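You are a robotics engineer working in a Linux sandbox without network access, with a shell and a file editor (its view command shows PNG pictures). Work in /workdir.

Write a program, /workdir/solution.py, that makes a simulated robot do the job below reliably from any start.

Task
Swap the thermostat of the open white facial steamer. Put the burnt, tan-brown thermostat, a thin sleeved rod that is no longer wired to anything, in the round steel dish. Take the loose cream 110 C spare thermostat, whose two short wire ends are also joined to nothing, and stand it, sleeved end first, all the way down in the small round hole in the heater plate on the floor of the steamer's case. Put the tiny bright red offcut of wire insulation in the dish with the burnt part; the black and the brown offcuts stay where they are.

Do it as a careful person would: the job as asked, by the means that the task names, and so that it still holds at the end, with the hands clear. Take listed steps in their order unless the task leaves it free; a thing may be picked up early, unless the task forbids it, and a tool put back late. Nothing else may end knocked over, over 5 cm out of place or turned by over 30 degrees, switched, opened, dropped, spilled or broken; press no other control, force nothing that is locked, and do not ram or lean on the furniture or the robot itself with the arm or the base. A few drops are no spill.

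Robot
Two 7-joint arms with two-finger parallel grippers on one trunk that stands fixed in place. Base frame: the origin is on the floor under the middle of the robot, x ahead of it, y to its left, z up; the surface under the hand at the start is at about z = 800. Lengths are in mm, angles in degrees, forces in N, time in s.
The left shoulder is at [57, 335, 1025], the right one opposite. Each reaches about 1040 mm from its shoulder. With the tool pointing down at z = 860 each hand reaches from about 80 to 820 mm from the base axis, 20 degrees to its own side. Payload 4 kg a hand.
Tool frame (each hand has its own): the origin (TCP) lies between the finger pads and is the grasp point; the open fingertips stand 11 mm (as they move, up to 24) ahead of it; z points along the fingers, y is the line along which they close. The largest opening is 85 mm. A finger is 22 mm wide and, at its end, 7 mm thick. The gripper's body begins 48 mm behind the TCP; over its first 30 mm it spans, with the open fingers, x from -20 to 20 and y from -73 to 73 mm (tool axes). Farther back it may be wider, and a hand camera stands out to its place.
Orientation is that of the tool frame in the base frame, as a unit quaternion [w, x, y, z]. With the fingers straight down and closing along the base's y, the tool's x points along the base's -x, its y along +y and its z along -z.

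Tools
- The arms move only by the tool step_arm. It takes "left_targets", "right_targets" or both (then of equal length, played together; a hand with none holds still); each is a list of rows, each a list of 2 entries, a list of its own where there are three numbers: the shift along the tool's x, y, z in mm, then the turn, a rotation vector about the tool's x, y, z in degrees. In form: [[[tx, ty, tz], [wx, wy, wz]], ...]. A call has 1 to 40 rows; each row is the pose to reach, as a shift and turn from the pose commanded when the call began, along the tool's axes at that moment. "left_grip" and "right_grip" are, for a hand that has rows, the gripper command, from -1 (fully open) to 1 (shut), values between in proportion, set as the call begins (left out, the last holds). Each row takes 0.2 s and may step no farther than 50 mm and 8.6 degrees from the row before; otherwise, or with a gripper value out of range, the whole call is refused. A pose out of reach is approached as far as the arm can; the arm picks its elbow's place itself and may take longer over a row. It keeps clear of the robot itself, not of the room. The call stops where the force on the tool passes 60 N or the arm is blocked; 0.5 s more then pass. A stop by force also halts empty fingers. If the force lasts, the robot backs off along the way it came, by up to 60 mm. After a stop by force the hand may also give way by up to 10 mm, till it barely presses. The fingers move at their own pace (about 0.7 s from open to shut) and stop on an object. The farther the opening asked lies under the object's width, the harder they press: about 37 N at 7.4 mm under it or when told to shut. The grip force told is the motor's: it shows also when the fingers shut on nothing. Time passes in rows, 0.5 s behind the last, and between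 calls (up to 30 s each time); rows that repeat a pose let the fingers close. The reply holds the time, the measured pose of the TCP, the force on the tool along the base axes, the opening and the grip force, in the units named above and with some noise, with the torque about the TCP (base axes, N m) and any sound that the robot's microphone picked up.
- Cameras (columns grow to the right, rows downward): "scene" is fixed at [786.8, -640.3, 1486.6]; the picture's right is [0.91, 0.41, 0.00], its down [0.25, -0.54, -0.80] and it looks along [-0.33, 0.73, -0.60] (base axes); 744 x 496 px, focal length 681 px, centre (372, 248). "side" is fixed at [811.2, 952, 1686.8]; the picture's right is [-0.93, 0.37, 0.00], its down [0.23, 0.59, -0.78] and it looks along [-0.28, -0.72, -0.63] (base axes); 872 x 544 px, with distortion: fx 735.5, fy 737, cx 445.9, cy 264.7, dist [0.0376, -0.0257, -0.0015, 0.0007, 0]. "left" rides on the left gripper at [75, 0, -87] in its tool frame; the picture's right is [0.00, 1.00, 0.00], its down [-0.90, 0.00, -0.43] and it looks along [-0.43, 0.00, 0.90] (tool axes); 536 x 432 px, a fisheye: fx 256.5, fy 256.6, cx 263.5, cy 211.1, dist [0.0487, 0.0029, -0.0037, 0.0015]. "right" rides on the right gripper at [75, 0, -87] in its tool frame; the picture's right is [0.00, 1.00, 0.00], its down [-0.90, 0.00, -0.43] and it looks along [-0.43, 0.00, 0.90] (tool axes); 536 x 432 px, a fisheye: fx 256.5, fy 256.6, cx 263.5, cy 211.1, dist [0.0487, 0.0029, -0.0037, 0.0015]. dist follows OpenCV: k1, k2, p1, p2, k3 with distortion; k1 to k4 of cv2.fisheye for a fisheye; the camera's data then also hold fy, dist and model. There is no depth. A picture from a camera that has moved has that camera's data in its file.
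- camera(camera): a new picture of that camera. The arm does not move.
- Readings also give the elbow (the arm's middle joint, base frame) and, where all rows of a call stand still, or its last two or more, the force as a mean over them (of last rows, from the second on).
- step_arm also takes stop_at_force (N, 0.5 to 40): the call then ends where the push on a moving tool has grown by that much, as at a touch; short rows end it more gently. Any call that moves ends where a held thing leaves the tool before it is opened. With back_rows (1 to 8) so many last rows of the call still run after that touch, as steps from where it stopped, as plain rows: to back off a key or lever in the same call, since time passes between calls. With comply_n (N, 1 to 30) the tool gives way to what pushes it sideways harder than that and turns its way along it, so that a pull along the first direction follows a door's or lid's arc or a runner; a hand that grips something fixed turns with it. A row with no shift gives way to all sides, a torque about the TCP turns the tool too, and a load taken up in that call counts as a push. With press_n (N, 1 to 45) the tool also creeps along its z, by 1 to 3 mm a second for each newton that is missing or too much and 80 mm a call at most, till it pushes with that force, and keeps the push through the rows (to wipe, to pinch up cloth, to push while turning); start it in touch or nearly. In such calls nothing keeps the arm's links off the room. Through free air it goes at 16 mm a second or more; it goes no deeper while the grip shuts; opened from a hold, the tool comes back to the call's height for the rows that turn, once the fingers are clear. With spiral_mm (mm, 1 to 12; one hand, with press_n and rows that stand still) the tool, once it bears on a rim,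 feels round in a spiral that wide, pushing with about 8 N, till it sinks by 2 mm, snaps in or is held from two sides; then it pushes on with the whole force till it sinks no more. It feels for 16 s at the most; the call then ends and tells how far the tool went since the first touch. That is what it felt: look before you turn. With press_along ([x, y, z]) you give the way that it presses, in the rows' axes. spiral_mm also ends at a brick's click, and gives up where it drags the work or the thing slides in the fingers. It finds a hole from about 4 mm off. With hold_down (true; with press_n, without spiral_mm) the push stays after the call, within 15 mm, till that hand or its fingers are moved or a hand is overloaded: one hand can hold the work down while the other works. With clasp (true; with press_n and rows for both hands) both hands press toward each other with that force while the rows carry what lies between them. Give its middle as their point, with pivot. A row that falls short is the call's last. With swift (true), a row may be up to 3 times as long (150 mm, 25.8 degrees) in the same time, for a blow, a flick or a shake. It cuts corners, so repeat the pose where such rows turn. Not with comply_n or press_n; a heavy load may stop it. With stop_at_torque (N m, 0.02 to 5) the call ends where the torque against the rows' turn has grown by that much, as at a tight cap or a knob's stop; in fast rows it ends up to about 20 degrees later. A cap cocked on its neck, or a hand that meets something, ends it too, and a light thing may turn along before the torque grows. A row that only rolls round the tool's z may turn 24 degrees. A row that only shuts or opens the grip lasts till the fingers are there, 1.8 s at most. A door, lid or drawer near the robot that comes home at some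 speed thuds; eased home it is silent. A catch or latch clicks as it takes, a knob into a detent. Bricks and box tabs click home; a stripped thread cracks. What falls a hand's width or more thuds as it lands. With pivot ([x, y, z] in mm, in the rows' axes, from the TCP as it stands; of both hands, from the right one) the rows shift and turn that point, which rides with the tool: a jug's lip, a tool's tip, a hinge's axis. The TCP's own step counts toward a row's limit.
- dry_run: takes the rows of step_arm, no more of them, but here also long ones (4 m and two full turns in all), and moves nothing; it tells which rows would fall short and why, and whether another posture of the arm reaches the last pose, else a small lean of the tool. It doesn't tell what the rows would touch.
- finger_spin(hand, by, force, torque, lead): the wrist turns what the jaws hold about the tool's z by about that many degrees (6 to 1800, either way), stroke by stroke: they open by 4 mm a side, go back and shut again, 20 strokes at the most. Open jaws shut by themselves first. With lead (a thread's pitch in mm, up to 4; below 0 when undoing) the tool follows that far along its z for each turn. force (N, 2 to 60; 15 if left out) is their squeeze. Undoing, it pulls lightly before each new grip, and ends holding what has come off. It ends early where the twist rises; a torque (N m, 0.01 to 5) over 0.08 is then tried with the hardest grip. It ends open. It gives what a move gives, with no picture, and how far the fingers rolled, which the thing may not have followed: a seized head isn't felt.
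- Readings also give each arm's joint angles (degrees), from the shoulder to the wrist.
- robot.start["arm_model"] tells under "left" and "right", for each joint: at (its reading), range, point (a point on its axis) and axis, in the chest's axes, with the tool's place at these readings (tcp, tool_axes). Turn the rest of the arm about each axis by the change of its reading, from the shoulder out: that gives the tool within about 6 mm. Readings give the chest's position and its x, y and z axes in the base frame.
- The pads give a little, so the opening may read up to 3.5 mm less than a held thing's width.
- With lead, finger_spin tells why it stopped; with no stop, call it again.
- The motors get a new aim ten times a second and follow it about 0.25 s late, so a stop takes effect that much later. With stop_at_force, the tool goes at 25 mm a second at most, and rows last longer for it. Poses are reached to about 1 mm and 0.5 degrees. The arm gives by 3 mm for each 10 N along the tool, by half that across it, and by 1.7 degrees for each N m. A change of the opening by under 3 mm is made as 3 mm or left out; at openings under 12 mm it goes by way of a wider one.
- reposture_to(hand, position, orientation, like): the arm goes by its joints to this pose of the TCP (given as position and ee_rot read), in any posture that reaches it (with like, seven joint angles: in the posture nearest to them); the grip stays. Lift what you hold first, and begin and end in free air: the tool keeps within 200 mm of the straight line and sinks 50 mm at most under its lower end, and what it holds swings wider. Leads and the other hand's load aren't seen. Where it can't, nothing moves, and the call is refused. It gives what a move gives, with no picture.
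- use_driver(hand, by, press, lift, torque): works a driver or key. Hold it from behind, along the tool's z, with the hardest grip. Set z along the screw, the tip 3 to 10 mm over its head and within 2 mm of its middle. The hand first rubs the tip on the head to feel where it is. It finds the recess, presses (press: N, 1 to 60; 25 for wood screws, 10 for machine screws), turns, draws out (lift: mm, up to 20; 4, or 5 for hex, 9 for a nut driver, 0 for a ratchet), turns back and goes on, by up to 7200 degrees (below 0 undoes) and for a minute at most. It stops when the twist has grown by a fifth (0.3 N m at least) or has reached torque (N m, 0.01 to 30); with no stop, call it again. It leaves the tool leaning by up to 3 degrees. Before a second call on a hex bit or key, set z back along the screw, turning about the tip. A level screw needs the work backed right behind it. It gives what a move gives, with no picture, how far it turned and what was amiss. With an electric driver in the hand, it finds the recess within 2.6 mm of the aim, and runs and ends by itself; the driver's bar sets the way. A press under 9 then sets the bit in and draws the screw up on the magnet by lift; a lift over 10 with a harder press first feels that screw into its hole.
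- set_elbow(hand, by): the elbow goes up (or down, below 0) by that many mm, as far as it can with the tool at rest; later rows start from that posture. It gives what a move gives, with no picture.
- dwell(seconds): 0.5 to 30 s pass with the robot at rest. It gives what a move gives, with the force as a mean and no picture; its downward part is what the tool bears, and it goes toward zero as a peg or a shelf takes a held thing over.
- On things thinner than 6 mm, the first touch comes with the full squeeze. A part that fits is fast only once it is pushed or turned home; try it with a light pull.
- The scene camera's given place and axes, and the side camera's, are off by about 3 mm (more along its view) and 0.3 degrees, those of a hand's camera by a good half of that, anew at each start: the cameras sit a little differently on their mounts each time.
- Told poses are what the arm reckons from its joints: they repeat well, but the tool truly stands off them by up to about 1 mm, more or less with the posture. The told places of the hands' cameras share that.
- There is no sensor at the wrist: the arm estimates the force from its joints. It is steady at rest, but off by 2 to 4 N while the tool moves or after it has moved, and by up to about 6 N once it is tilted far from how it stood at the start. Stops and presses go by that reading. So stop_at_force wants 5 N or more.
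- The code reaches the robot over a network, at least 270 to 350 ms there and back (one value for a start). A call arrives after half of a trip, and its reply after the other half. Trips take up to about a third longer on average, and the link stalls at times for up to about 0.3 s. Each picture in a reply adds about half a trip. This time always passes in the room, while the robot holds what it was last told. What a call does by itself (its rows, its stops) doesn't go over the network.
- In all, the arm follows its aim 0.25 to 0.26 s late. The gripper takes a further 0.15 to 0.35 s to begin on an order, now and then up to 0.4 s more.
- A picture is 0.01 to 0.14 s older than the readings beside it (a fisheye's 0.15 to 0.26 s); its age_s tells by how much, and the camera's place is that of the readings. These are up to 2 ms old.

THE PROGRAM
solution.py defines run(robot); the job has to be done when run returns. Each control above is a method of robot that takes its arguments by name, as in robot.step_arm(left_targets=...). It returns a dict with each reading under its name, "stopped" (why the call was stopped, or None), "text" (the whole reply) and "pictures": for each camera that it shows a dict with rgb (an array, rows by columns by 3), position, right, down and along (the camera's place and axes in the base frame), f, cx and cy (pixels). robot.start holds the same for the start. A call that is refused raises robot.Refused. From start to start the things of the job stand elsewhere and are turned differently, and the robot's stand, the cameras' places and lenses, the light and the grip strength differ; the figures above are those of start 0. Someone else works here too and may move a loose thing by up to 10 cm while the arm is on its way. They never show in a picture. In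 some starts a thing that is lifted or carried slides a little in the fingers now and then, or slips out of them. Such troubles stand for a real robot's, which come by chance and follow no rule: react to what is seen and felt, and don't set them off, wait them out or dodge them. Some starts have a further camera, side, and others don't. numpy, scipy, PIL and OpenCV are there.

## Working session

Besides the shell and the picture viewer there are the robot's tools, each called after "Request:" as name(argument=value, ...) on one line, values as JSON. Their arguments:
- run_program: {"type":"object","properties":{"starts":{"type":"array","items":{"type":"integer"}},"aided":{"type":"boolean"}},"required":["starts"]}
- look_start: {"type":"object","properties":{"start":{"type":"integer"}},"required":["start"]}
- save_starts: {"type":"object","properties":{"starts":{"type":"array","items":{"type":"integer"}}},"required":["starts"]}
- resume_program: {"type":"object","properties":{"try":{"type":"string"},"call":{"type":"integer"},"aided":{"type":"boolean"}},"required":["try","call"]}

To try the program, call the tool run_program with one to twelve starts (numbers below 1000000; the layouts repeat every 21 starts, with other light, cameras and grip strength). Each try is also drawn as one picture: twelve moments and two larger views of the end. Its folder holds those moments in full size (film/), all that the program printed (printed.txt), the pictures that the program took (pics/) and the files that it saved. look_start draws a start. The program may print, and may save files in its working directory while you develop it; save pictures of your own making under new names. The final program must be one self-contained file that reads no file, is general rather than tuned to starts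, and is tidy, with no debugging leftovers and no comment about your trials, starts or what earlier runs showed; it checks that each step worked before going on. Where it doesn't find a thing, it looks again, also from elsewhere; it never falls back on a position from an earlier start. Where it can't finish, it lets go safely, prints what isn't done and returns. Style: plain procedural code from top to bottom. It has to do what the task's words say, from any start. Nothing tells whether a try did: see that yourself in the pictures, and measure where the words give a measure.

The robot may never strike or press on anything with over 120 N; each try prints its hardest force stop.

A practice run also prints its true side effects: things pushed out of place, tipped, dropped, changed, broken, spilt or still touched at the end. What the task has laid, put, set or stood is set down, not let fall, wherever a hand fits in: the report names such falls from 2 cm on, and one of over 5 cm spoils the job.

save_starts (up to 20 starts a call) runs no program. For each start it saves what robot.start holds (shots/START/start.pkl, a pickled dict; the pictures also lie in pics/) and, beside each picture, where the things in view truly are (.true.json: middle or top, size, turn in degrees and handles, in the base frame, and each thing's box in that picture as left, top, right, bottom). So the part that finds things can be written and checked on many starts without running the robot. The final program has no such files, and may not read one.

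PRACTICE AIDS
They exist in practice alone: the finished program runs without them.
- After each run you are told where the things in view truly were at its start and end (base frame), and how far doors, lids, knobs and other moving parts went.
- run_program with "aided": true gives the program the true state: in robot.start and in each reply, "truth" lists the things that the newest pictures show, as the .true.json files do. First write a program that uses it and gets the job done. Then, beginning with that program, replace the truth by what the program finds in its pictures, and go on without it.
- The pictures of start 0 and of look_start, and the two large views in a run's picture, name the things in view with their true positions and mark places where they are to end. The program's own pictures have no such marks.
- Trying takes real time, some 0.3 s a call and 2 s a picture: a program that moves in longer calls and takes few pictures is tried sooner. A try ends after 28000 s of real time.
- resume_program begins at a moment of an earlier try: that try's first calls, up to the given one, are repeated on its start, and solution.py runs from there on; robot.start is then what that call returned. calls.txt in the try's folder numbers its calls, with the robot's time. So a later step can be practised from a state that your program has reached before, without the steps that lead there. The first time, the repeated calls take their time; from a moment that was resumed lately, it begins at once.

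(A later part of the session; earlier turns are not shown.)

```bash
cd /workdir && python3 -c "
from PIL import Image
a=[Image.open(p).convert('RGB') for p in ['runs/036_start883933/pics/091_right.png','runs/036_start958783/pics/085_right.png','runs/036_start958783/pics/089_left.png']]
W=sum(i.width for i in a); im=Image.new('RGB',(W,a[0].height)); x=0
for i in a: im.paste(i,(x,0)); x+=i.width
im.save('v/chk036.png')"; cat src/e_job.py
```

```text
# ---------------------------------------------------------------- searching

def survey_pose(hand, index):
    x, y, z, lean = SURVEY[index]
    return np.array([x, y * SIDE[hand], TABLE + z]), frame(0, lean)


def survey(index):
    """Pictures of the bench from both hands, from one of several pairs of high poses."""
    play({hand: route(hand, *survey_pose(hand, index)) for hand in SIDE}, jaws=85)
    return [look(hand) for hand in SIDE]


def find_fixtures(views):
    """Adds to the views till they show the steamer and the dish."""
    steamer_seen = False
    for index in range(len(SURVEY)):
        views = views + survey(index)
        steamer_seen = steamer_seen or find_steamer(views[-2:], (600, 0), 450)
        if steamer_seen and any(find_dish(some, (550, 0), 560) for some in (views, views[-2:])):
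            state["views"] = views
            return
    raise Unfinished("the steamer or the dish is not to be seen")


def in_dish(point):
    return np.linalg.norm(point[:2] - state["dish"]) < DISH_RADIUS - 6


def rest_at(point):
    return DISH_FLOOR if in_dish(point) else GROUND


def note_place(kind, point):
    """Keeps the place round which a thing is to be looked for first."""
    state["places"][kind["name"]] = np.array([*point[:2], TABLE])


def spot(view, kind, near, half, stretch=1.0):
    """The thing's middle and direction in a close picture, or None; a spare's is to its wires."""
    looks = OFFCUT_ON_STEEL if kind is OFFCUT and in_dish(near) else kind
    looks = dict(looks, length=stretch * looks["length"])
    things = find_things(view, looks, near, half, rest_at(near))
    if not things or things[0][0] > 0.25:
        return None
    _, middle, direction = things[0]
    note_place(kind, middle)
    return middle, wire_side(view, middle, direction) if kind is SPARE else direction


def spot_again(view, kind, middle):
    """Confirms a thing from close by; one that leans on something seems shorter or longer."""
    return (spot(view, kind, middle, 60) or spot(view, kind, middle, 38, 0.8)
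            or spot(view, kind, middle, 42, 1.25))


def inspect(kind, place, swing=0.0, dropped=False):
    """Looks closely round a place with the handier hand; the thing if it is there."""
    for hand in sorted(SIDE, key=lambda h: np.linalg.norm(place - state[h]["shoulder"])
                       + 0.6 * np.linalg.norm(place - pose(h)[0])):
        view = look_at(hand, place, swing)
        if view is not None:
            find_dish([view], state["dish"], 120)
            thing = spot(view, kind, place, 145)
            if thing is None and dropped:
                lay_bare(view, kind, place)
            return thing
    return None


def find(kind):
    """Where a thing lies now: first where it was last known, then all over the bench."""
    dropped, tried = any(state[hand].get("kind") is kind for hand in SIDE), []
    for index in range(len(SURVEY) + 1):
        if kind["name"] in state["places"] and index < 3:
            thing = inspect(kind, state["places"][kind["name"]], (0, 70, -70)[index], dropped)
            if thing:
                return thing
        views = survey(index - 1) if index else state["views"]
        likely = distinct([thing for view in views
                           for thing in find_things(view, kind, view["position"], 450)])
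        for doubt, place, _ in likely[:2]:
            if doubt < 0.1 + 0.15 * index and all(np.linalg.norm(place - p) > 30 for p in tried):
                tried.append(place)
                state["places"].setdefault(kind["name"], place)
                thing = inspect(kind, place)
                if not thing and dropped and push_dish_from(place):
                    thing = inspect(kind, place)
                if thing:
                    return thing
    raise Unfinished(f"the {kind['name']} is not to be seen")


# ---------------------------------------------------------------- picking up and setting down

def standing(point, axes):
    """The TCP that stands the fingertips on a point."""
    return point - (FINGERTIP - 3) * axes[:, 2] + (3 + 11 * abs(axes[2, 0])) * UP


def can_stand(hand, point, axes, room):
    """Whether the hand reaches down to a point in these axes, with that much room round it."""
    position = standing(point, axes)
    return (all(reaches(hand, position + rise * UP, axes) for rise in (-8, 25))
            and all(clearance(hand, position + rise * UP, axes, not in_dish(point)) > room
                    for rise in (0, CARRY / 2, CARRY)))


def reach_down(hand, point, headings):
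    """The most upright axes, with one of the headings, in which the fingertips reach a point."""
    bearing = azimuth_of(point - state[hand]["shoulder"])
    for lean in sorted(range(-32, 33, 4), key=abs):
        for heading in sorted(headings, key=lambda h: abs(wrap(h - bearing))):
            if can_stand(hand, point, frame(heading, lean), 4):
                return frame(heading, lean)
    return None


def lower(hand, point, axes):
    """Feels down till the fingertips touch; tells whether that was at the point's height."""
    position = standing(point, axes)
    if move(hand, position + 12 * UP, axes, step=5, touch=8):
        if not move(hand, position - 9 * UP, axes, step=2, touch=6):
            return abs(pose(hand)[0][2] - position[2]) < 7
    return False


def lift(hand):
    return move(hand, *raised(hand, *pose(hand), CARRY))


def brush(start, way, length):
    """Sweeps shut fingertips from a point along a level way; tells whether they got through."""
    for hand in sorted(SIDE, key=lambda h: np.linalg.norm(start - state[h]["shoulder"])):
        axes = reach_down(hand, start, [azimuth_of(way), azimuth_of(-way)])
        if axes is None:
            continue
        position = standing(start, axes)
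        if clearance(hand, position + length * way, axes, with_dish=False) > 4:
            through = (travel(hand, *raised(hand, position, axes, CARRY), jaws=0)
                       and move(hand, position, axes, step=5, touch=8)
                       and shift(hand, length * way, step=4, touch=12)
                       and shift(hand, -8 * way))
            lift(hand)
            set_jaws(hand, JAWS_READY)
            return through
    return False


def push_dish_from(point):
    """Eases the dish away from a thing that lies beside it; tells whether that was tried."""
    away = state["dish"] - point[:2]
    push = min(DISH_BERTH + 5 - np.linalg.norm(away), DISH_LEEWAY - state["dish_pushed"])
    if push < 5 or in_dish(point):
        return False
    state["dish_pushed"] += push
    way = level(azimuth_of(away))
    start = np.array([*state["dish"], TABLE + DISH_HEIGHT / 2]) - (DISH_RADIUS + 22) * way
    if brush(start, way, 11 + push):
        state["dish"] = state["dish"] + push * way[:2]
    return True


def lay_bare(view, kind, near):
    """Helps a dropped thing that shows as a stub: it lies half under the dish or stands on end."""
    stubs = distinct([stub for share in (0.35, 0.6) for stub in find_things(
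        view, dict(kind, length=share * kind["length"]), near, 145)])
    if not stubs or stubs[0][0] > -0.55:
        return
    place = stubs[0][1]
    if np.linalg.norm(place[:2] - state["dish"]) < DISH_BERTH:
        push_dish_from(place)
    elif kind is not BURNT:  # which is carried level and is too long to land on its end
        way = level(azimuth_of(place - view["position"]))
        brush(place - 30 * way + 0.5 * kind["length"] * UP, way, 35)


def pinch(hand, point, axes, jaws):
    """Closes the fingers on a thing that lies at the point and lifts it; tells whether it came."""
    if state[hand]["kind"] is OFFCUT:  # of leaning fingertips, only the low corners get down to it
        point = point + np.clip(40 * axes[2, 0], -7, 7) * level(azimuth_of(axes[:, 0]))
    if lower(hand, point, axes):
        set_jaws(hand, jaws[1])
        if not holding(hand):
            set_jaws(hand, jaws[0])
    lift(hand)
    return holding(hand)


def grip_point(kind, middle, direction):
    """Where the fingertips stand: a spare is held near its cap, which leaves the wire ends free."""
    point = np.array([*middle[:2], TABLE + rest_at(middle)])
    return point - 9 * direction if kind is SPARE else point


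def choose_grasp(kind, middle, direction):
    """A hand, its axes and whether that grip serves the next step; None if no hand reaches."""
    point, heading = grip_point(kind, middle, direction), azimuth_of(direction) + kind["turned"]
    if kind is SPARE:
        useful = [(other(state["fitter"]), [heading])]
    else:
        useful = [(hand, [heading, heading + 180]) for hand in SIDE if dish_pose(hand, 0)]
    makeshift = [[(hand, heading + np.array([0, 0, 180, 180]) + skew * np.array([1, -1, 1, -1]))
                  for hand in SIDE] for skew in (0, 22, 45, kind["turned"])]
    for options in [useful] + makeshift:
        grasps = [(hand, reach_down(hand, point, headings)) for hand, headings in options]
        grasps = [(hand, axes, options is useful) for hand, axes in grasps if axes is not None]
        if grasps:
            return min(grasps, key=lambda grasp: 5000 * abs(grasp[1][2, 0])
                       + np.linalg.norm(point - state[grasp[0]]["shoulder"]))
    return None


def take(kind):
    """Picks a thing up and tells with which hand; None if it belongs in the dish and lies there.

    After two misses the fingers come down off its middle, as something may be in their way.
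    What can only be had in a makeshift grip is first laid down in the open.
    """
    thing, sidesteps = None, cycle(SIDESTEPS)
    for _ in range(14):
        seen_closely = thing is not None
        middle, direction = thing or find(kind)
        if kind is not SPARE and in_dish(middle):
            return None
        grasp = choose_grasp(kind, middle, direction)
        if not (grasp and grasp[2]) and push_dish_from(middle):
            thing = None
            continue
        if grasp is None:
            raise Unfinished(f"the {kind['name']} lies out of reach")
        hand, axes, serves = grasp
        jaws = kind["jaws"] if serves else JAWS_ASKEW
        behind = grip_point(kind, middle, direction) - 8 * level(azimuth_of(axes[:, 0]))
        there = travel(hand, *raised(hand, standing(behind, axes), axes, CARRY), jaws[0])
        thing = spot_again(look(hand), kind, middle) if there else None
        if thing is None:
            continue
        way = thing[1] if kind is SPARE else thing[1] * np.sign(thing[1] @ direction)
        if np.linalg.norm(thing[0] - middle) > 20 or way @ direction < 0.95:
            thing = None if seen_closely else thing
            continue
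        axes = turn(turn_between(direction, way)) @ axes
        heading, (ahead, aside) = azimuth_of(axes[:, 0]), next(sidesteps)
        point = (grip_point(kind, *thing) + ahead * kind["length"] * level(heading)
                 + aside * level(heading + 90))
        if can_stand(hand, point, axes, 0):
            thing, lying = None, level(heading - kind["turned"])
            state[hand].update(kind=kind, along=axes.T @ lying * np.sign(lying @ way), hanging=[],
                               lean=np.degrees(np.arcsin(axes[2, 0])))
            if pinch(hand, point, axes, jaws):
                if serves and not ahead:
                    return hand
                lay_down(hand)
                sidesteps = cycle(SIDESTEPS)
    raise Unfinished(f"the {kind['name']} could not be picked up")


def still_held(hand):
    """Whether the hand has its thing; that is looked for under the hand if it has not."""
    note_place(state[hand]["kind"], pose(hand)[0])
    return holding(hand)


def set_down(hand, point, axes):
    """Lowers the held thing onto the point and lets go; tells whether it was set down there."""
    if state[hand]["kind"] is OFFCUT:  # pressed on the ground, it could wedge under a fingertip
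        down = move(hand, standing(point, axes) + 5 * UP, axes, step=4, touch=8)
    else:
        down = lower(hand, point, axes)
    rests = still_held(hand) and down
    if rests:
        set_jaws(hand, JAWS_READY)
    lift(hand)
    return rests


def headings_near(hand):
    now = azimuth_of(pose(hand)[1][:, 0])
    return [now + turned for turned in sorted(range(-165, 181, 15), key=abs)]


def bare_places():
    """Places on the bench between the arms, the barest and most central first."""
    points = level_grid((470, 0), GROUND, 260, 4.0)
    clutter = cv2.dilate(np.abs(edge_field(state["views"], points, 0.15)), np.ones((23, 23)))
    cost = clutter + np.linalg.norm(points[..., :2] - (450, 0), axis=2) / 1000
    cost += np.linalg.norm(points[..., :2] - state["dish"], axis=2) < DISH_RADIUS + 70
    some = np.s_[35:100:8, 15:120:8]
    return points[some].reshape(-1, 3)[cost[some].ravel().argsort()]


def swing_flat(hand, point, axes):
    """Stands a hanging spare on its cap and arcs the fingers down to the point, so that it lies."""
    for side in (1, -1):
        to_cap = side * (PROTRUSION + 6) * level(azimuth_of(axes[:, 0]))
        arc = [(standing(point + (PROTRUSION - 6) * np.cos(angle) * UP
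                         + (1 - np.sin(angle)) * to_cap, axes), axes)
               for angle in np.radians(range(0, 90, 8))]
        if move(hand, arc[0][0] + 15 * UP, axes) and play({hand: path(hand, arc, 5)}, touch=18):
            return
        lift(hand)


def lay_down(hand):
    """Lays the held thing on a bare place, turned so that it can be taken in a useful grip."""
    for point in bare_places()[:12]:
        for heading in headings_near(hand):
            axes = frame(heading, state[hand]["lean"])
            grasp = can_stand(hand, point, axes, 25) and choose_grasp(
                state[hand]["kind"], point, axes @ state[hand]["along"])
            if grasp and grasp[2] and abs(grasp[1][2, 0]) < 0.01:
                travel(hand, *raised(hand, standing(point, axes), axes, CARRY))
                if hanging(hand):
                    swing_flat(hand, point, axes)
                if not still_held(hand) or set_down(hand, point, axes):
                    return
                break
    raise Unfinished(f"there is no place to lay the {state[hand]['kind']['name']} down")


# ---------------------------------------------------------------- the dish

def dish_pose(hand, lean):
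    """A point on the dish's floor, clear of what lies there, and axes that reach it."""
    middle = np.array([*state["dish"], TABLE + DISH_FLOOR])
    for heading in headings_near(hand):
        point = middle + 20 * state.get("free_side", level(heading + 90))
        if can_stand(hand, point, frame(heading, lean), 15):
            return point, frame(heading, lean)
    return None


def carry_to_dish(hand):
    """Sets the held thing down in the dish; tells whether it is then seen there."""
    for swing in (0, 60, -60, 0, 0):
        goal = dish_pose(hand, state[hand]["lean"])
        if goal is None:
            break
        point, axes = goal
        behind = point - 25 * level(azimuth_of(axes[:, 0]))
        travel(hand, *raised(hand, standing(behind, axes), axes, CARRY))
        if not still_held(hand):
            return False
        expected = state["dish"]
        if not find_dish([look(hand)], expected, 110):
            view = look_at(hand, expected, swing)
            if view is not None:
                find_dish([view], expected, 200)
        elif np.linalg.norm(state["dish"] - expected) < 8:
            if set_down(hand, point + (*(state["dish"] - expected), 0), axes):
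                thing = spot(look(hand), state[hand]["kind"], point, 70)
                return thing is not None and in_dish(thing[0])
    if still_held(hand):
        lay_down(hand)
        find_fixtures([])
    return False


def put_in_dish(kind):
    for _ in range(6):
        hand = take(kind)
        if hand is None or carry_to_dish(hand):
            taken = state["places"][kind["name"]][:2]
            state["free_side"] = level(azimuth_of(state["dish"] - taken))
            return
    raise Unfinished(f"the {kind['name']} did not get into the dish")


# ---------------------------------------------------------------- the spare

def by_hole(offset=(0, 0), rise=0.0):
    """A point that lies off the hole's mouth by an offset in the steamer's frame."""
    return np.array([*on_steamer(HOLE_AT + offset), TABLE + HOLE_HEIGHT + rise])


def choose_fitter():
    """Notes the hand that gets down to the hole, and how it is turned against the steamer."""
    for turned in sorted(range(-170, 181, 15), key=lambda angle: abs(angle - 10)):
        axes = frame(state["steamer"][2] + turned, INSERT_LEAN)
        deepest = by_hole(rise=PROTRUSION - HOLE_DEPTH) - FINGERTIP * axes[:, 2]
        bulk = deepest + HAND_BULK @ axes.T
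        room = np.maximum(-outside(bulk, on_steamer(RIM)), bulk[:, 2] - TABLE - RIM_HEIGHT).min()
        for hand in sorted(SIDE, key=lambda h: np.linalg.norm(deepest - state[h]["shoulder"])):
            if room > 8 and all(reaches(hand, deepest + rise * UP, axes) for rise in (0, 85)):
                state.update(fitter=hand, fit_turn=turned)
                return
    raise Unfinished("no hand reaches the hole")


def meeting_poses(giver):
    """Poses of both hands, in a V over the bench, and the way that the spare's cap then points."""
    side = SIDE[giver]
    down, fingers = unit([0, side, -1]), unit([0, -side, -1])
    give_axes = (np.column_stack([-down, np.cross(down, fingers), fingers])
                 @ turn(turn_between(state[giver]["along"], [1, 0, 0])))
    take_axes = turn(turn_between(-UP, down)) @ frame(0, INSERT_LEAN)
    for tip in [np.array([x, y * side, TABLE + z]) for z in (100, 150, 220)
                for x in (440, 400, 480, 360) for y in (-60, 0, -120, 60)]:
        give_at = tip - 13 * down - (FINGERTIP - ROD_RADIUS) * give_axes[:, 2]
        take_at = tip - PROTRUSION * down - FINGERTIP * take_axes[:, 2]
        if all(reaches(hand, position, axes) and clearance(hand, position, axes) > 30
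               for hand, position, axes in (
                   (giver, give_at, give_axes), (giver, give_at - 130 * fingers, give_axes),
                   (other(giver), take_at, take_axes),
                   (other(giver), take_at - 120 * down, take_axes))):
            return (give_at, give_axes), (take_at, take_axes), down
    raise Unfinished("there is no room to pass the spare from hand to hand")


def pass_spare(giver, taker):
    """Gives the spare to the fitting hand; tells whether that holds it by the wire ends."""
    give, (take_at, take_axes), down = meeting_poses(giver)
    if arrived(giver, *give) or travel(giver, *give):
        play({taker: route(taker, take_at - 120 * down, take_axes)}, jaws=JAWS_READY)
        move(taker, take_at - 40 * down, take_axes)
    if still_held(giver) and arrived(taker, take_at - 40 * down, take_axes):
        view = look(giver)
        way = view["tool"] @ state[giver]["along"]
        gripped = view["tcp"] + (FINGERTIP - ROD_RADIUS) * view["tool"][:, 2]
        end = sleeve_end(view, gripped + 10 * way, way)
        if end is not None:
            fingertips = end + (PROTRUSION - CAP - SLEEVE) * way
            if move(taker, fingertips - FINGERTIP * take_axes[:, 2], take_axes, step=5, touch=8):
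                set_jaws(taker, 0)
    if holding(taker) and opening(taker) < 2 * ROD_RADIUS - 1.5:
        tip = FINGERTIP * UP + PROTRUSION * (take_axes.T @ down)
        state[taker].update(kind=SPARE, along=level(180), hanging=[tip], lean=INSERT_LEAN)
        set_jaws(giver, JAWS_READY)
        shift(giver, 15 * down - 30 * give[1][:, 2])
        shift(giver, 25 * down - 100 * give[1][:, 2])
        go_home(giver)
        return still_held(taker)
    set_jaws(taker, JAWS_READY)
    shift(taker, -90 * down)
    go_home(taker)
    note_place(SPARE, pose(giver)[0])
    return False


def fitting_axes(lean=INSERT_LEAN):
    return frame(state["steamer"][2] + state["fit_turn"], lean)


def over_case(hand, tip):
    """The pose that holds the tip, given in the tool's frame, over the hole and above the rim."""
    for lean in np.arange(INSERT_LEAN, 50, 3):
        axes = fitting_axes(lean)
        position = by_hole(PAST_SPLICE, RIM_HEIGHT + 22 - HOLE_HEIGHT) - axes @ tip
        if reaches(hand, position, axes):
            return position, axes
    raise Unfinished("no hand reaches over the steamer")


def measure_tip(view, tip, way):
    """The tip in the tool's frame as this picture shows it, or None."""
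    tool = view["tool"]
    end = find_hanging_end(view, view["tcp"] + tool @ (tip - CAP * way), tool @ way)
    return None if end is None else tool.T @ (end - view["tcp"]) + CAP * way


def sight_hole(hand, axes, tip):
    """The hole, and the tip in the tool's frame, once two pictures agree on the tip; else None.

    Both come from the same camera in the same attitude, so the error of its mount drops out.
    """
    last = None
    for offset in SIGHTING:
        there = move(hand, by_hole(offset, 48) - axes @ tip, axes, step=10, touch=10)
        if not (there and holding(hand)):
            break
        view = look(hand)
        hole, seen = find_hole(view, by_hole()), measure_tip(view, tip, axes.T @ -UP)
        if all(p is not None for p in (hole, seen, last)) and np.linalg.norm(seen - last) < 1.2:
            return hole, (seen + last) / 2
        last = seen
    return None


def feel_into_hole(hand, mouth, axes):
    """Takes the tip past the splice and down the hole till it touches; tells how deep it got."""
    aside = by_hole(PAST_SPLICE) - by_hole()
    way = [(mouth + offset, axes) for offset in (aside + 42 * UP, aside + 12 * UP, 6 * UP)]
    if play({hand: path(hand, way, 5)}, touch=8) and move(hand, mouth + 5 * UP, axes):
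        move(hand, mouth - (HOLE_DEPTH + 5) * UP, axes, step=1.5, touch=6)
    return mouth[2] - pose(hand)[0][2]


def insert_spare(hand):
    """Stands the spare in the hole; tells whether it is then seen there."""
    straight = state[hand]["hanging"][0]
    there = travel(hand, *over_case(hand, straight))
    if not (still_held(hand) and there):
        return False
    axes, hole, tip, seated = fitting_axes(), by_hole(), straight, False
    for nudge in [np.zeros(3)] * 2 + [1.8 * level(angle) for angle in range(0, 360, 90)]:
        sighted = sight_hole(hand, axes, tip)
        if sighted is None or np.linalg.norm(sighted[1] - straight) > 9:
            break
        hole, tip = sighted
        mouth = hole + nudge - axes @ tip
        depth = feel_into_hole(hand, mouth, axes)
        if depth > HOLE_DEPTH - 8:
            set_jaws(hand, 12)
        shift(hand, (depth + 45) * UP, step=8)
        if not holding(hand):
            break
    if not holding(hand):
        for offset in SIGHTING[:2]:
            move(hand, by_hole(offset, 48) - axes @ tip, axes, step=10, touch=10)
            seated = seated or hole_filled(look(hand), hole)
    move(hand, *over_case(hand, straight))
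    return seated


def fit_spare():
    for _ in range(5):
        choose_fitter()
        giver = take(SPARE)
        if pass_spare(giver, other(giver)) and insert_spare(other(giver)):
            return
        for hand in SIDE:
            if holding(hand):
                lay_down(hand)
        find_fixtures([])
    raise Unfinished("the spare did not get into the hole")


# ---------------------------------------------------------------- the job

def let_go(hand):
    """Sets down what the hand still holds: on a bare place, or else straight below it."""
    try:
        lay_down(hand)
    except Unfinished:
        shift(hand, (TABLE - pose(hand)[0][2]) * UP, step=3, touch=6)
        set_jaws(hand, JAWS_READY)
        lift(hand)


def run(robot):
    state.clear()
    state.update(robot=robot, reading=robot.start, places={}, dish_pushed=0.0,
                 **{hand: {"asked": 85, "hanging": []} for hand in SIDE})
    measure_arms(robot.start)
    to_do = ["put the burnt thermostat in the dish", "stand the spare in the hole",
             "put the red offcut in the dish", "see that the burnt thermostat is still in the dish"]
    try:
        first_views = [prepared(robot.start["pictures"][hand], hand) for hand in SIDE]
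        for hand in SIDE:
            unwind(hand, *survey_pose(hand, 0))
        find_fixtures(first_views)
        put_in_dish(BURNT)
        to_do.pop(0)
        fit_spare()
        to_do.pop(0)
        put_in_dish(OFFCUT)
        to_do.pop(0)
        put_in_dish(BURNT)
        print("Done: burnt thermostat and red offcut in the dish, spare in the hole.")
    except (Unfinished, robot.Refused) as trouble:
        print(f"Stopped: {trouble}. Not done: {'; '.join(to_do)}.")
    for hand in SIDE:
        try:
            if holding(hand):
                let_go(hand)
            go_home(hand)
        except robot.Refused as trouble:
            print(f"The {hand} hand could not be cleared: {trouble}")
```

View /workdir/v/chk036.png

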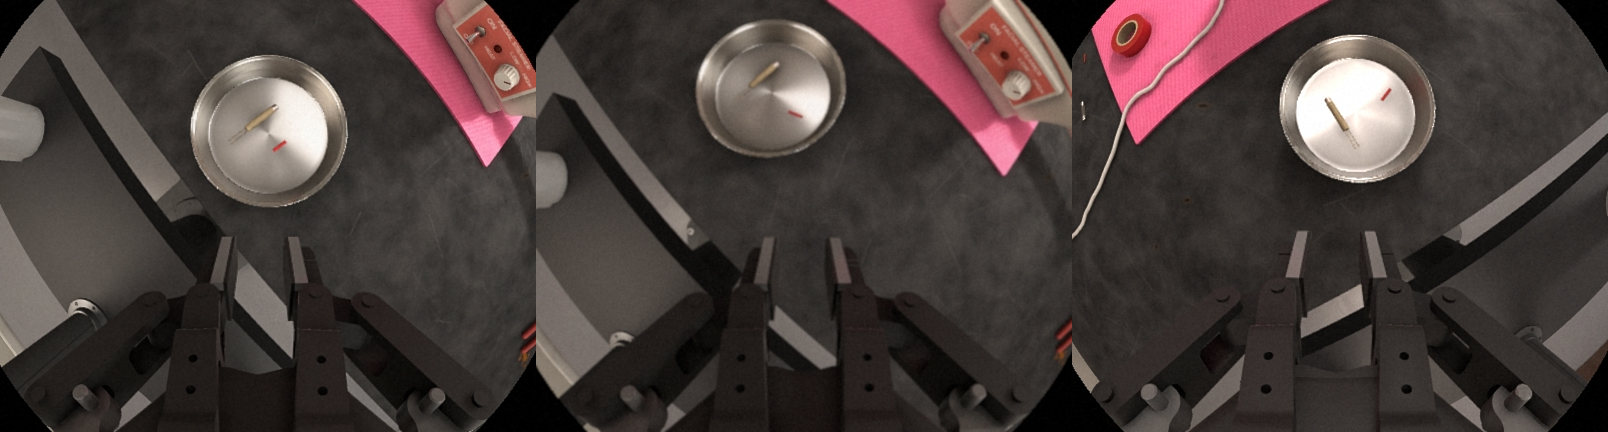

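```bash
cd /workdir && cat src/a_head.py src/b_move.py
```

```text
"""Swap the thermostat of the facial steamer.

The hand cameras find the steamer, the dish and the loose things. The burnt thermostat goes into
the dish. The spare is picked up lying, passed to the other hand by its wire ends, so that it
hangs, and felt down into the hole. The red offcut goes into the dish last.

Lengths are in mm, angles in degrees, places in the base frame.
"""
from itertools import cycle

import cv2
import numpy as np
from scipy.ndimage import map_coordinates
from scipy.optimize import minimize
from scipy.signal import fftconvolve
from scipy.spatial.transform import Rotation

UP = np.array([0.0, 0.0, 1.0])
SIDE = {"left": 1.0, "right": -1.0}
TABLE = 800.0
GROUND = 2.0  # over the table: things lie on the bare bench or on a thin mat
CARRY = 59.0  # over the table: clear of the small clutter and of the dish

# The hand, in its tool frame.
FINGERTIP = 24.0
CAMERA_AT = np.array([75.0, 0.0, -87.0])
CAMERA_TILT = 25.55
JAWS_READY = 24.0
JAWS_ASKEW = (44.0, 1.8)  # wide enough to straddle a thing that turns as they close
HAND_BULK = np.array(
    [(x, y, z) for z, xs, ys in (
        (22, (-11, 11), (-19, 0, 19)), (-15, (-14, 14), (-36, 0, 36)),
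        (-42, (-20, 20), (-52, 0, 52)), (-68, (-20, 20), (-68, -34, 0, 34, 68)),
        (-86, (-56, -28, 66, 90), (-20, 20)), (-112, (-56, 98), (-20, 20)),
        (-140, (-40, 0, 40, 78), (-46, 0, 46)), (-190, (-45, 45), (-45, 45)),
        (-250, (-45, 45), (-45, 45)))
     for x in xs for y in ys], float)

# The steamer, in its own frame: x runs from the control panel to the far wall, y to the round end.
RIM_HALF = [(0, -109), (80, -109), (86, -107), (87.5, -101), (56.5, 70), (51, 84), (41, 96),
            (28, 104), (14, 108.5), (0, 110)]
RIM = np.array(RIM_HALF + [(-x, y) for x, y in RIM_HALF[-2:0:-1]], float)
RIM_HEIGHT = 145.0
PANEL = np.array([(-110, -45), (-50, -45), (-50, 62), (-110, 62)], float)
NOZZLE = np.array([(-22, -290), (22, -290), (22, -105), (-22, -105)], float)
HOLE_AT = np.array([28.0, 17.0])
PAST_SPLICE = np.array([9.0, 5.0])  # from the hole, away from the wire splice that hangs over it
SIGHTING = ((-1, 9), (3, 14), (-4, 12), (8, 13))  # from the hole; the splice is not behind the rod
HOLE_HEIGHT, HOLE_DEPTH, HOLE_RADIUS = 52.0, 33.0, 5.0

DISH_RADIUS, DISH_HEIGHT, DISH_FLOOR = 74.0, 42.0, 14.5
DISH_BERTH = 112.0  # from its middle: nearer than this it is in the fingers' way
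DISH_LEEWAY = 36.0  # how far in all it may be pushed from its place

# A thermostat from its tip: a metal cap, then the sleeve, then two wire ends.
CAP, SLEEVE, ROD_RADIUS = 6.5, 34.0, 3.5
PROTRUSION = 50.0  # of a thermostat that is held by its wire ends, past the fingertips
INSERT_LEAN = 15.0

# The loose things. `tint` weighs the logarithms of red, green and blue so that the thing stands
# out by one of the `levels`; `warm` and `yellow` bound its log(red / blue) and log(green / blue).
# The fingers come down at the first of the openings `jaws` and close to the second. The offcut
# is so thin that they would ride over its side, so the hand is turned to take it by its ends.
BURNT = dict(name="burnt thermostat", length=37, width=7, jaws=(JAWS_READY, 0), turned=0,
             tint=(0, 1, -1), levels=(0.06, 0.1, 0.17, 0.27), warm=(0.235, 0.6), yellow=(0.1, 0.36))
SPARE = dict(name="spare thermostat", length=37, width=7, jaws=(JAWS_READY, 0), turned=0,
             tint=(0, 1, 0), levels=(0.3, 0.5, 0.7, 0.95), warm=(-0.2, 0.235), yellow=(0.06, 0.22))
OFFCUT = dict(name="red offcut", length=16, width=3, jaws=(30, 12), turned=90,
              tint=(1, 0, -1), levels=(0.2, 0.32, 0.5, 0.7), warm=(0.88, 3), yellow=(-0.16, 0.025))
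OFFCUT_ON_STEEL = dict(OFFCUT, warm=(0.4, 3), yellow=(-0.16, 0.08))  # the dish's shine pales it

# Where the fingers come down, in turn: ahead of a thing's middle (in its lengths) and to the side.
SIDESTEPS = ((0, 0), (0, 0), (0.5, 6), (0.5, -6), (-0.5, 6), (-0.5, -6))

# Pairs of poses for looking over the bench: x, y to each side, height over the table, lean.
SURVEY = ((580, 220, 290, 25), (400, 230, 300, 0), (590, 400, 260, 25), (470, 150, 240, 15),
          (400, 450, 260, 0))

state = {}


class Unfinished(Exception):
    """A step that could not be done."""


# ---------------------------------------------------------------- geometry

def unit(v):
    return np.asarray(v, float) / np.linalg.norm(v)


def level(azimuth):
    """The level unit vector with this azimuth."""
    return np.array([np.cos(np.radians(azimuth)), np.sin(np.radians(azimuth)), 0.0])


def azimuth_of(v):
    return float(np.degrees(np.arctan2(v[1], v[0])))


def wrap(angle):
    return (angle + 180.0) % 360.0 - 180.0


def turn(vector):
    return Rotation.from_rotvec(vector, degrees=True).as_matrix()


def turn_between(a, b):
    """The rotation vector of the shortest turn from direction a to direction b."""
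    axis = np.cross(a, b)
    sine = np.linalg.norm(axis)
    return axis / max(sine, 1e-9) * np.degrees(np.arctan2(sine, np.dot(a, b)))


def frame(heading, lean=0.0, toward=None):
    """Tool axes: the camera's side faces `heading`, the fingers lean from plumb `toward`."""
    upright = np.column_stack([level(heading), level(heading - 90), -UP])
    return turn(lean * level((heading if toward is None else toward) - 90)) @ upright


def on_steamer(xy):
    """Base coordinates of points given in the steamer's frame."""
    x, y, yaw = state["steamer"]
    return np.asarray(xy, float) @ turn(yaw * UP)[:2, :2].T + (x, y)


# ---------------------------------------------------------------- reach and clearance

def measure_arms(start):
    chest, axes = np.array(start["chest position"]), np.array(start["chest axes"])
    for hand, model in start["arm_model"].items():
        joints = np.array(model["point"])
        state[hand].update(
            shoulder=chest + np.array([*joints[0, :2], joints[1, 2]]) @ axes,
            upper=np.linalg.norm(joints[3] - joints[1]),
            fore=np.linalg.norm(joints[5] - joints[3]),
            wrist=np.linalg.norm(np.array(model["tcp"]) - joints[5]),
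            roll_sign=-1.0 if np.dot(model["axis"][6], model["tool_axes"][2]) > 0 else 1.0)


def to_wrist(hand, position, axes):
    return position - state[hand]["wrist"] * axes[:, 2] - state[hand]["shoulder"]


def swing_and_heading(hand, position, axes, roll=0.0):
    """Splits tool axes into a lean and a heading, the latter unwound as the last joint is."""
    swing = turn_between(-UP, axes[:, 2])
    near = azimuth_of(to_wrist(hand, position, axes)) + roll
    return swing, near + wrap(azimuth_of(turn(-swing) @ axes[:, 0]) - near)


def reaches(hand, position, axes):
    """Whether the arm holds this pose with all its joints well off their ends."""
    upper, fore = state[hand]["upper"], state[hand]["fore"]
    span = to_wrist(hand, position, axes)
    length, bearing = np.linalg.norm(span), azimuth_of(span)
    if not 275 < length < upper + fore - 8:
        return False
    slope = np.arcsin(span[2] / length) - np.arccos(
        (fore ** 2 + length ** 2 - upper ** 2) / (2 * fore * length))
    forearm = np.cos(slope) * level(bearing) + np.sin(slope) * UP
    heading = swing_and_heading(hand, position, axes)[1]
    return forearm @ axes[:, 2] > np.cos(np.radians(110)) and abs(heading - bearing) < 155


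def outside(points, outline):
    """How far each point lies outside a convex outline, seen from above."""
    edges = np.roll(outline, -1, 0) - outline
    normals = edges[:, ::-1] * (1, -1) / np.linalg.norm(edges, axis=1)[:, None]
    return (points[:, :2] @ normals.T - (outline * normals).sum(1)).max(1)


def hanging(hand):
    """The points, in the tool's frame, at which the held thing sticks out past the fingers."""
    return state[hand]["hanging"] if holding(hand) else []


def clearance(hand, position, axes, with_dish=True):
    """The least gap between the hand, with what it holds, and the steamer or the dish."""
    points = position + np.vstack([HAND_BULK, *hanging(hand)]) @ axes.T
    height = points[:, 2] - TABLE
    gaps = [np.full(len(points), 100.0)]
    if "steamer" in state:
        taper = np.clip(RIM_HEIGHT - 15 - height, 0, 100) * 0.15
        gaps += [np.maximum(outside(points, on_steamer(RIM)) + taper, height - RIM_HEIGHT),
                 np.maximum(outside(points, on_steamer(PANEL)), np.abs(height - 88) - 36),
                 np.maximum(outside(points, on_steamer(NOZZLE)), np.abs(height - 85) - 45)]
    if with_dish and "dish" in state:
        radius = np.linalg.norm(points[:, :2] - state["dish"], axis=1)
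        gaps.append(np.maximum(radius - DISH_RADIUS, height - DISH_HEIGHT))
    return np.min(gaps)


def leaned_to_reach(hand, position, axes):
    """The given axes, leaned along the arm by as little as brings the position within reach."""
    across = level(azimuth_of(position - state[hand]["shoulder"]) - 90)
    for lean in sorted(range(-30, 56, 3), key=abs):
        if reaches(hand, position, turn(lean * across) @ axes):
            return turn(lean * across) @ axes
    return None


# ---------------------------------------------------------------- moving

def other(hand):
    return "left" if hand == "right" else "right"


def pose(hand):
    w, x, y, z = state["reading"][hand + "_ee_rot"]
    return (np.array(state["reading"][hand + "_position"], float),
            Rotation.from_quat([x, y, z, w]).as_matrix())


def opening(hand):
    return state["reading"][hand + "_opening"]


def holding(hand):
    """Whether something keeps the jaws from closing as far as they were asked to."""
    return state[hand]["asked"] + 0.7 < opening(hand) < 20


def command(**arguments):
    """One step_arm call; tells whether it ran to its end."""
    state["reading"] = state["robot"].step_arm(**arguments)
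    return not state["reading"]["stopped"]


def ask_jaws(hand, width):
    """The step_arm argument that drives the jaws to an opening."""
    state[hand]["asked"] = width
    return {hand + "_grip": 1 - 2 * width / 85}


def still(hand, rows=1):
    return {hand + "_targets": [[[0, 0, 0], [0, 0, 0]]] * rows}


def set_jaws(hand, width):
    command(**still(hand), **ask_jaws(hand, width))


def line(hand, start, goal, step=42.0, roll=0.0):
    """Evenly spaced poses after start up to goal, turning the way that the wrist can."""
    swing0, heading0 = swing_and_heading(hand, *start, roll)
    swing1, heading1 = swing_and_heading(hand, *goal)
    angle = np.linalg.norm(swing1 - swing0) + abs(heading1 - heading0)
    count = int(np.ceil(max(np.linalg.norm(goal[0] - start[0]) / step, angle / 7.8, 1)))
    return [(start[0] + t * (goal[0] - start[0]),
             turn(swing0 + t * (swing1 - swing0)) @ frame(heading0 + t * (heading1 - heading0)))
            for t in np.arange(1, count + 1) / count]


def path(hand, goals, step=42.0):
    """The poses from where the hand is through all goals."""
    start, poses = pose(hand), []
    roll = state[hand]["roll_sign"] * state["reading"][hand + "_joint angles"][6]
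    for goal in goals:
        poses += line(hand, start, goal, step, roll)
        start, roll = goal, 0.0
    return poses


def play(paths, jaws=None, touch=None):
    """Runs a path for one hand or for both; tells whether nothing stopped it."""
    count = max(len(poses) for poses in paths.values()) + 1
    chunk = int(np.ceil(count / np.ceil(count / 21)))
    for first in range(0, count, chunk):
        arguments = {} if touch is None else {"stop_at_force": touch}
        for hand, poses in paths.items():
            position, axes = pose(hand)
            padded = poses + poses[-1:] * (count - len(poses))
            arguments[hand + "_targets"] = [
                [(axes.T @ (p - position)).tolist(),
                 Rotation.from_matrix(axes.T @ r).as_rotvec(degrees=True).tolist()]
                for p, r in padded[first:first + chunk]]
            if jaws is not None:
                arguments.update(ask_jaws(hand, jaws))
        if not command(**arguments):
            return False
        for hand, poses in paths.items():
            if not arrived(hand, *poses[min(first + chunk, len(poses)) - 1]):
                settle(hand)
                return False
    return True


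def reposture(hand, position, axes, like):
    """Takes the arm by its joints to a pose, in the posture nearest to the angles `like`."""
    x, y, z, w = Rotation.from_matrix(axes).as_quat().tolist()
    try:
        state["reading"] = state["robot"].reposture_to(
            hand=hand, position=position.tolist(), orientation=[w, x, y, z], like=list(like))
    except state["robot"].Refused:
        pass


def settle(hand):
    """Makes the pose that the hand has reached the commanded one again."""
    reposture(hand, *pose(hand), state["reading"][hand + "_joint angles"])


def unwind(hand, position, axes):
    """Goes to a pose in free air with the elbow up and the joints far from their ends."""
    bearing = azimuth_of(to_wrist(hand, position, axes))
    roll = state[hand]["roll_sign"] * (swing_and_heading(hand, position, axes)[1] - bearing)
    reposture(hand, position, axes, [-SIDE[hand] * bearing, 20, 0, 85, 0, 70, roll])


def arrived(hand, position, axes):
    now, now_axes = pose(hand)
    return (np.linalg.norm(now - position) < 12
            and Rotation.from_matrix(now_axes.T @ axes).magnitude() < np.radians(5))


def move(hand, position, axes, step=42.0, jaws=None, touch=None):
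    """Moves straight to a pose; tells whether the hand got there."""
    return play({hand: path(hand, [(position, axes)], step)}, jaws, touch)


def shift(hand, by, step=42.0, touch=None):
    position, axes = pose(hand)
    return move(hand, position + by, axes, step, touch=touch)


def raised(hand, position, axes, height):
    """The pose above this one with fingertips and load at least that high over the table."""
    hang = max([FINGERTIP] + [-(axes @ point)[2] for point in hanging(hand)])
    above = np.array([*position[:2], max(position[2], TABLE + height + hang)])
    leaned = leaned_to_reach(hand, above, axes)
    return above, axes if leaned is None else leaned


def route(hand, position, axes):
    """The lowest way to a pose that passes over the clutter and clears steamer and dish."""
    ends = min(clearance(hand, *pose(hand)), clearance(hand, position, axes))
    for height in (CARRY, 100, 140, 175, 215):
        lifted, over = raised(hand, *pose(hand), height), raised(hand, position, axes, height)
        goals = [lifted] if lifted[0][2] > pose(hand)[0][2] + 2 else []
        goals += [over] if over[0][2] > position[2] + 2 else []
        goals.append((position, axes))
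        if min(clearance(hand, *p) for p in path(hand, goals, 15)) > min(16, ends - 3):
            break
    return path(hand, goals)


def make_room(hand, position, axes):
    """Sends the other hand home if it is near the way of this one."""
    near, near_axes = pose(other(hand))
    body = np.array([near - d * near_axes[:, 2] for d in (0, 150, 300)])
    for p, r in path(hand, [(position, axes)]):
        if min(np.linalg.norm(body - (p - d * r[:, 2]), axis=1).min() for d in (0, 150, 300)) < 260:
            go_home(other(hand))
            return


def travel(hand, position, axes, jaws=None):
    """Goes to a pose by a free way; tells whether the hand got there."""
    make_room(hand, position, axes)
    if not play({hand: route(hand, position, axes)}, jaws) and not state["reading"]["stopped"]:
        if move(hand, *raised(hand, *pose(hand), 230)):
            unwind(hand, *pose(hand))
            play({hand: route(hand, position, axes)}, jaws)
    return arrived(hand, position, axes)


def go_home(hand):
    play({hand: route(hand, np.array([470.0, 500.0 * SIDE[hand], TABLE + 260]), frame(0))})
```

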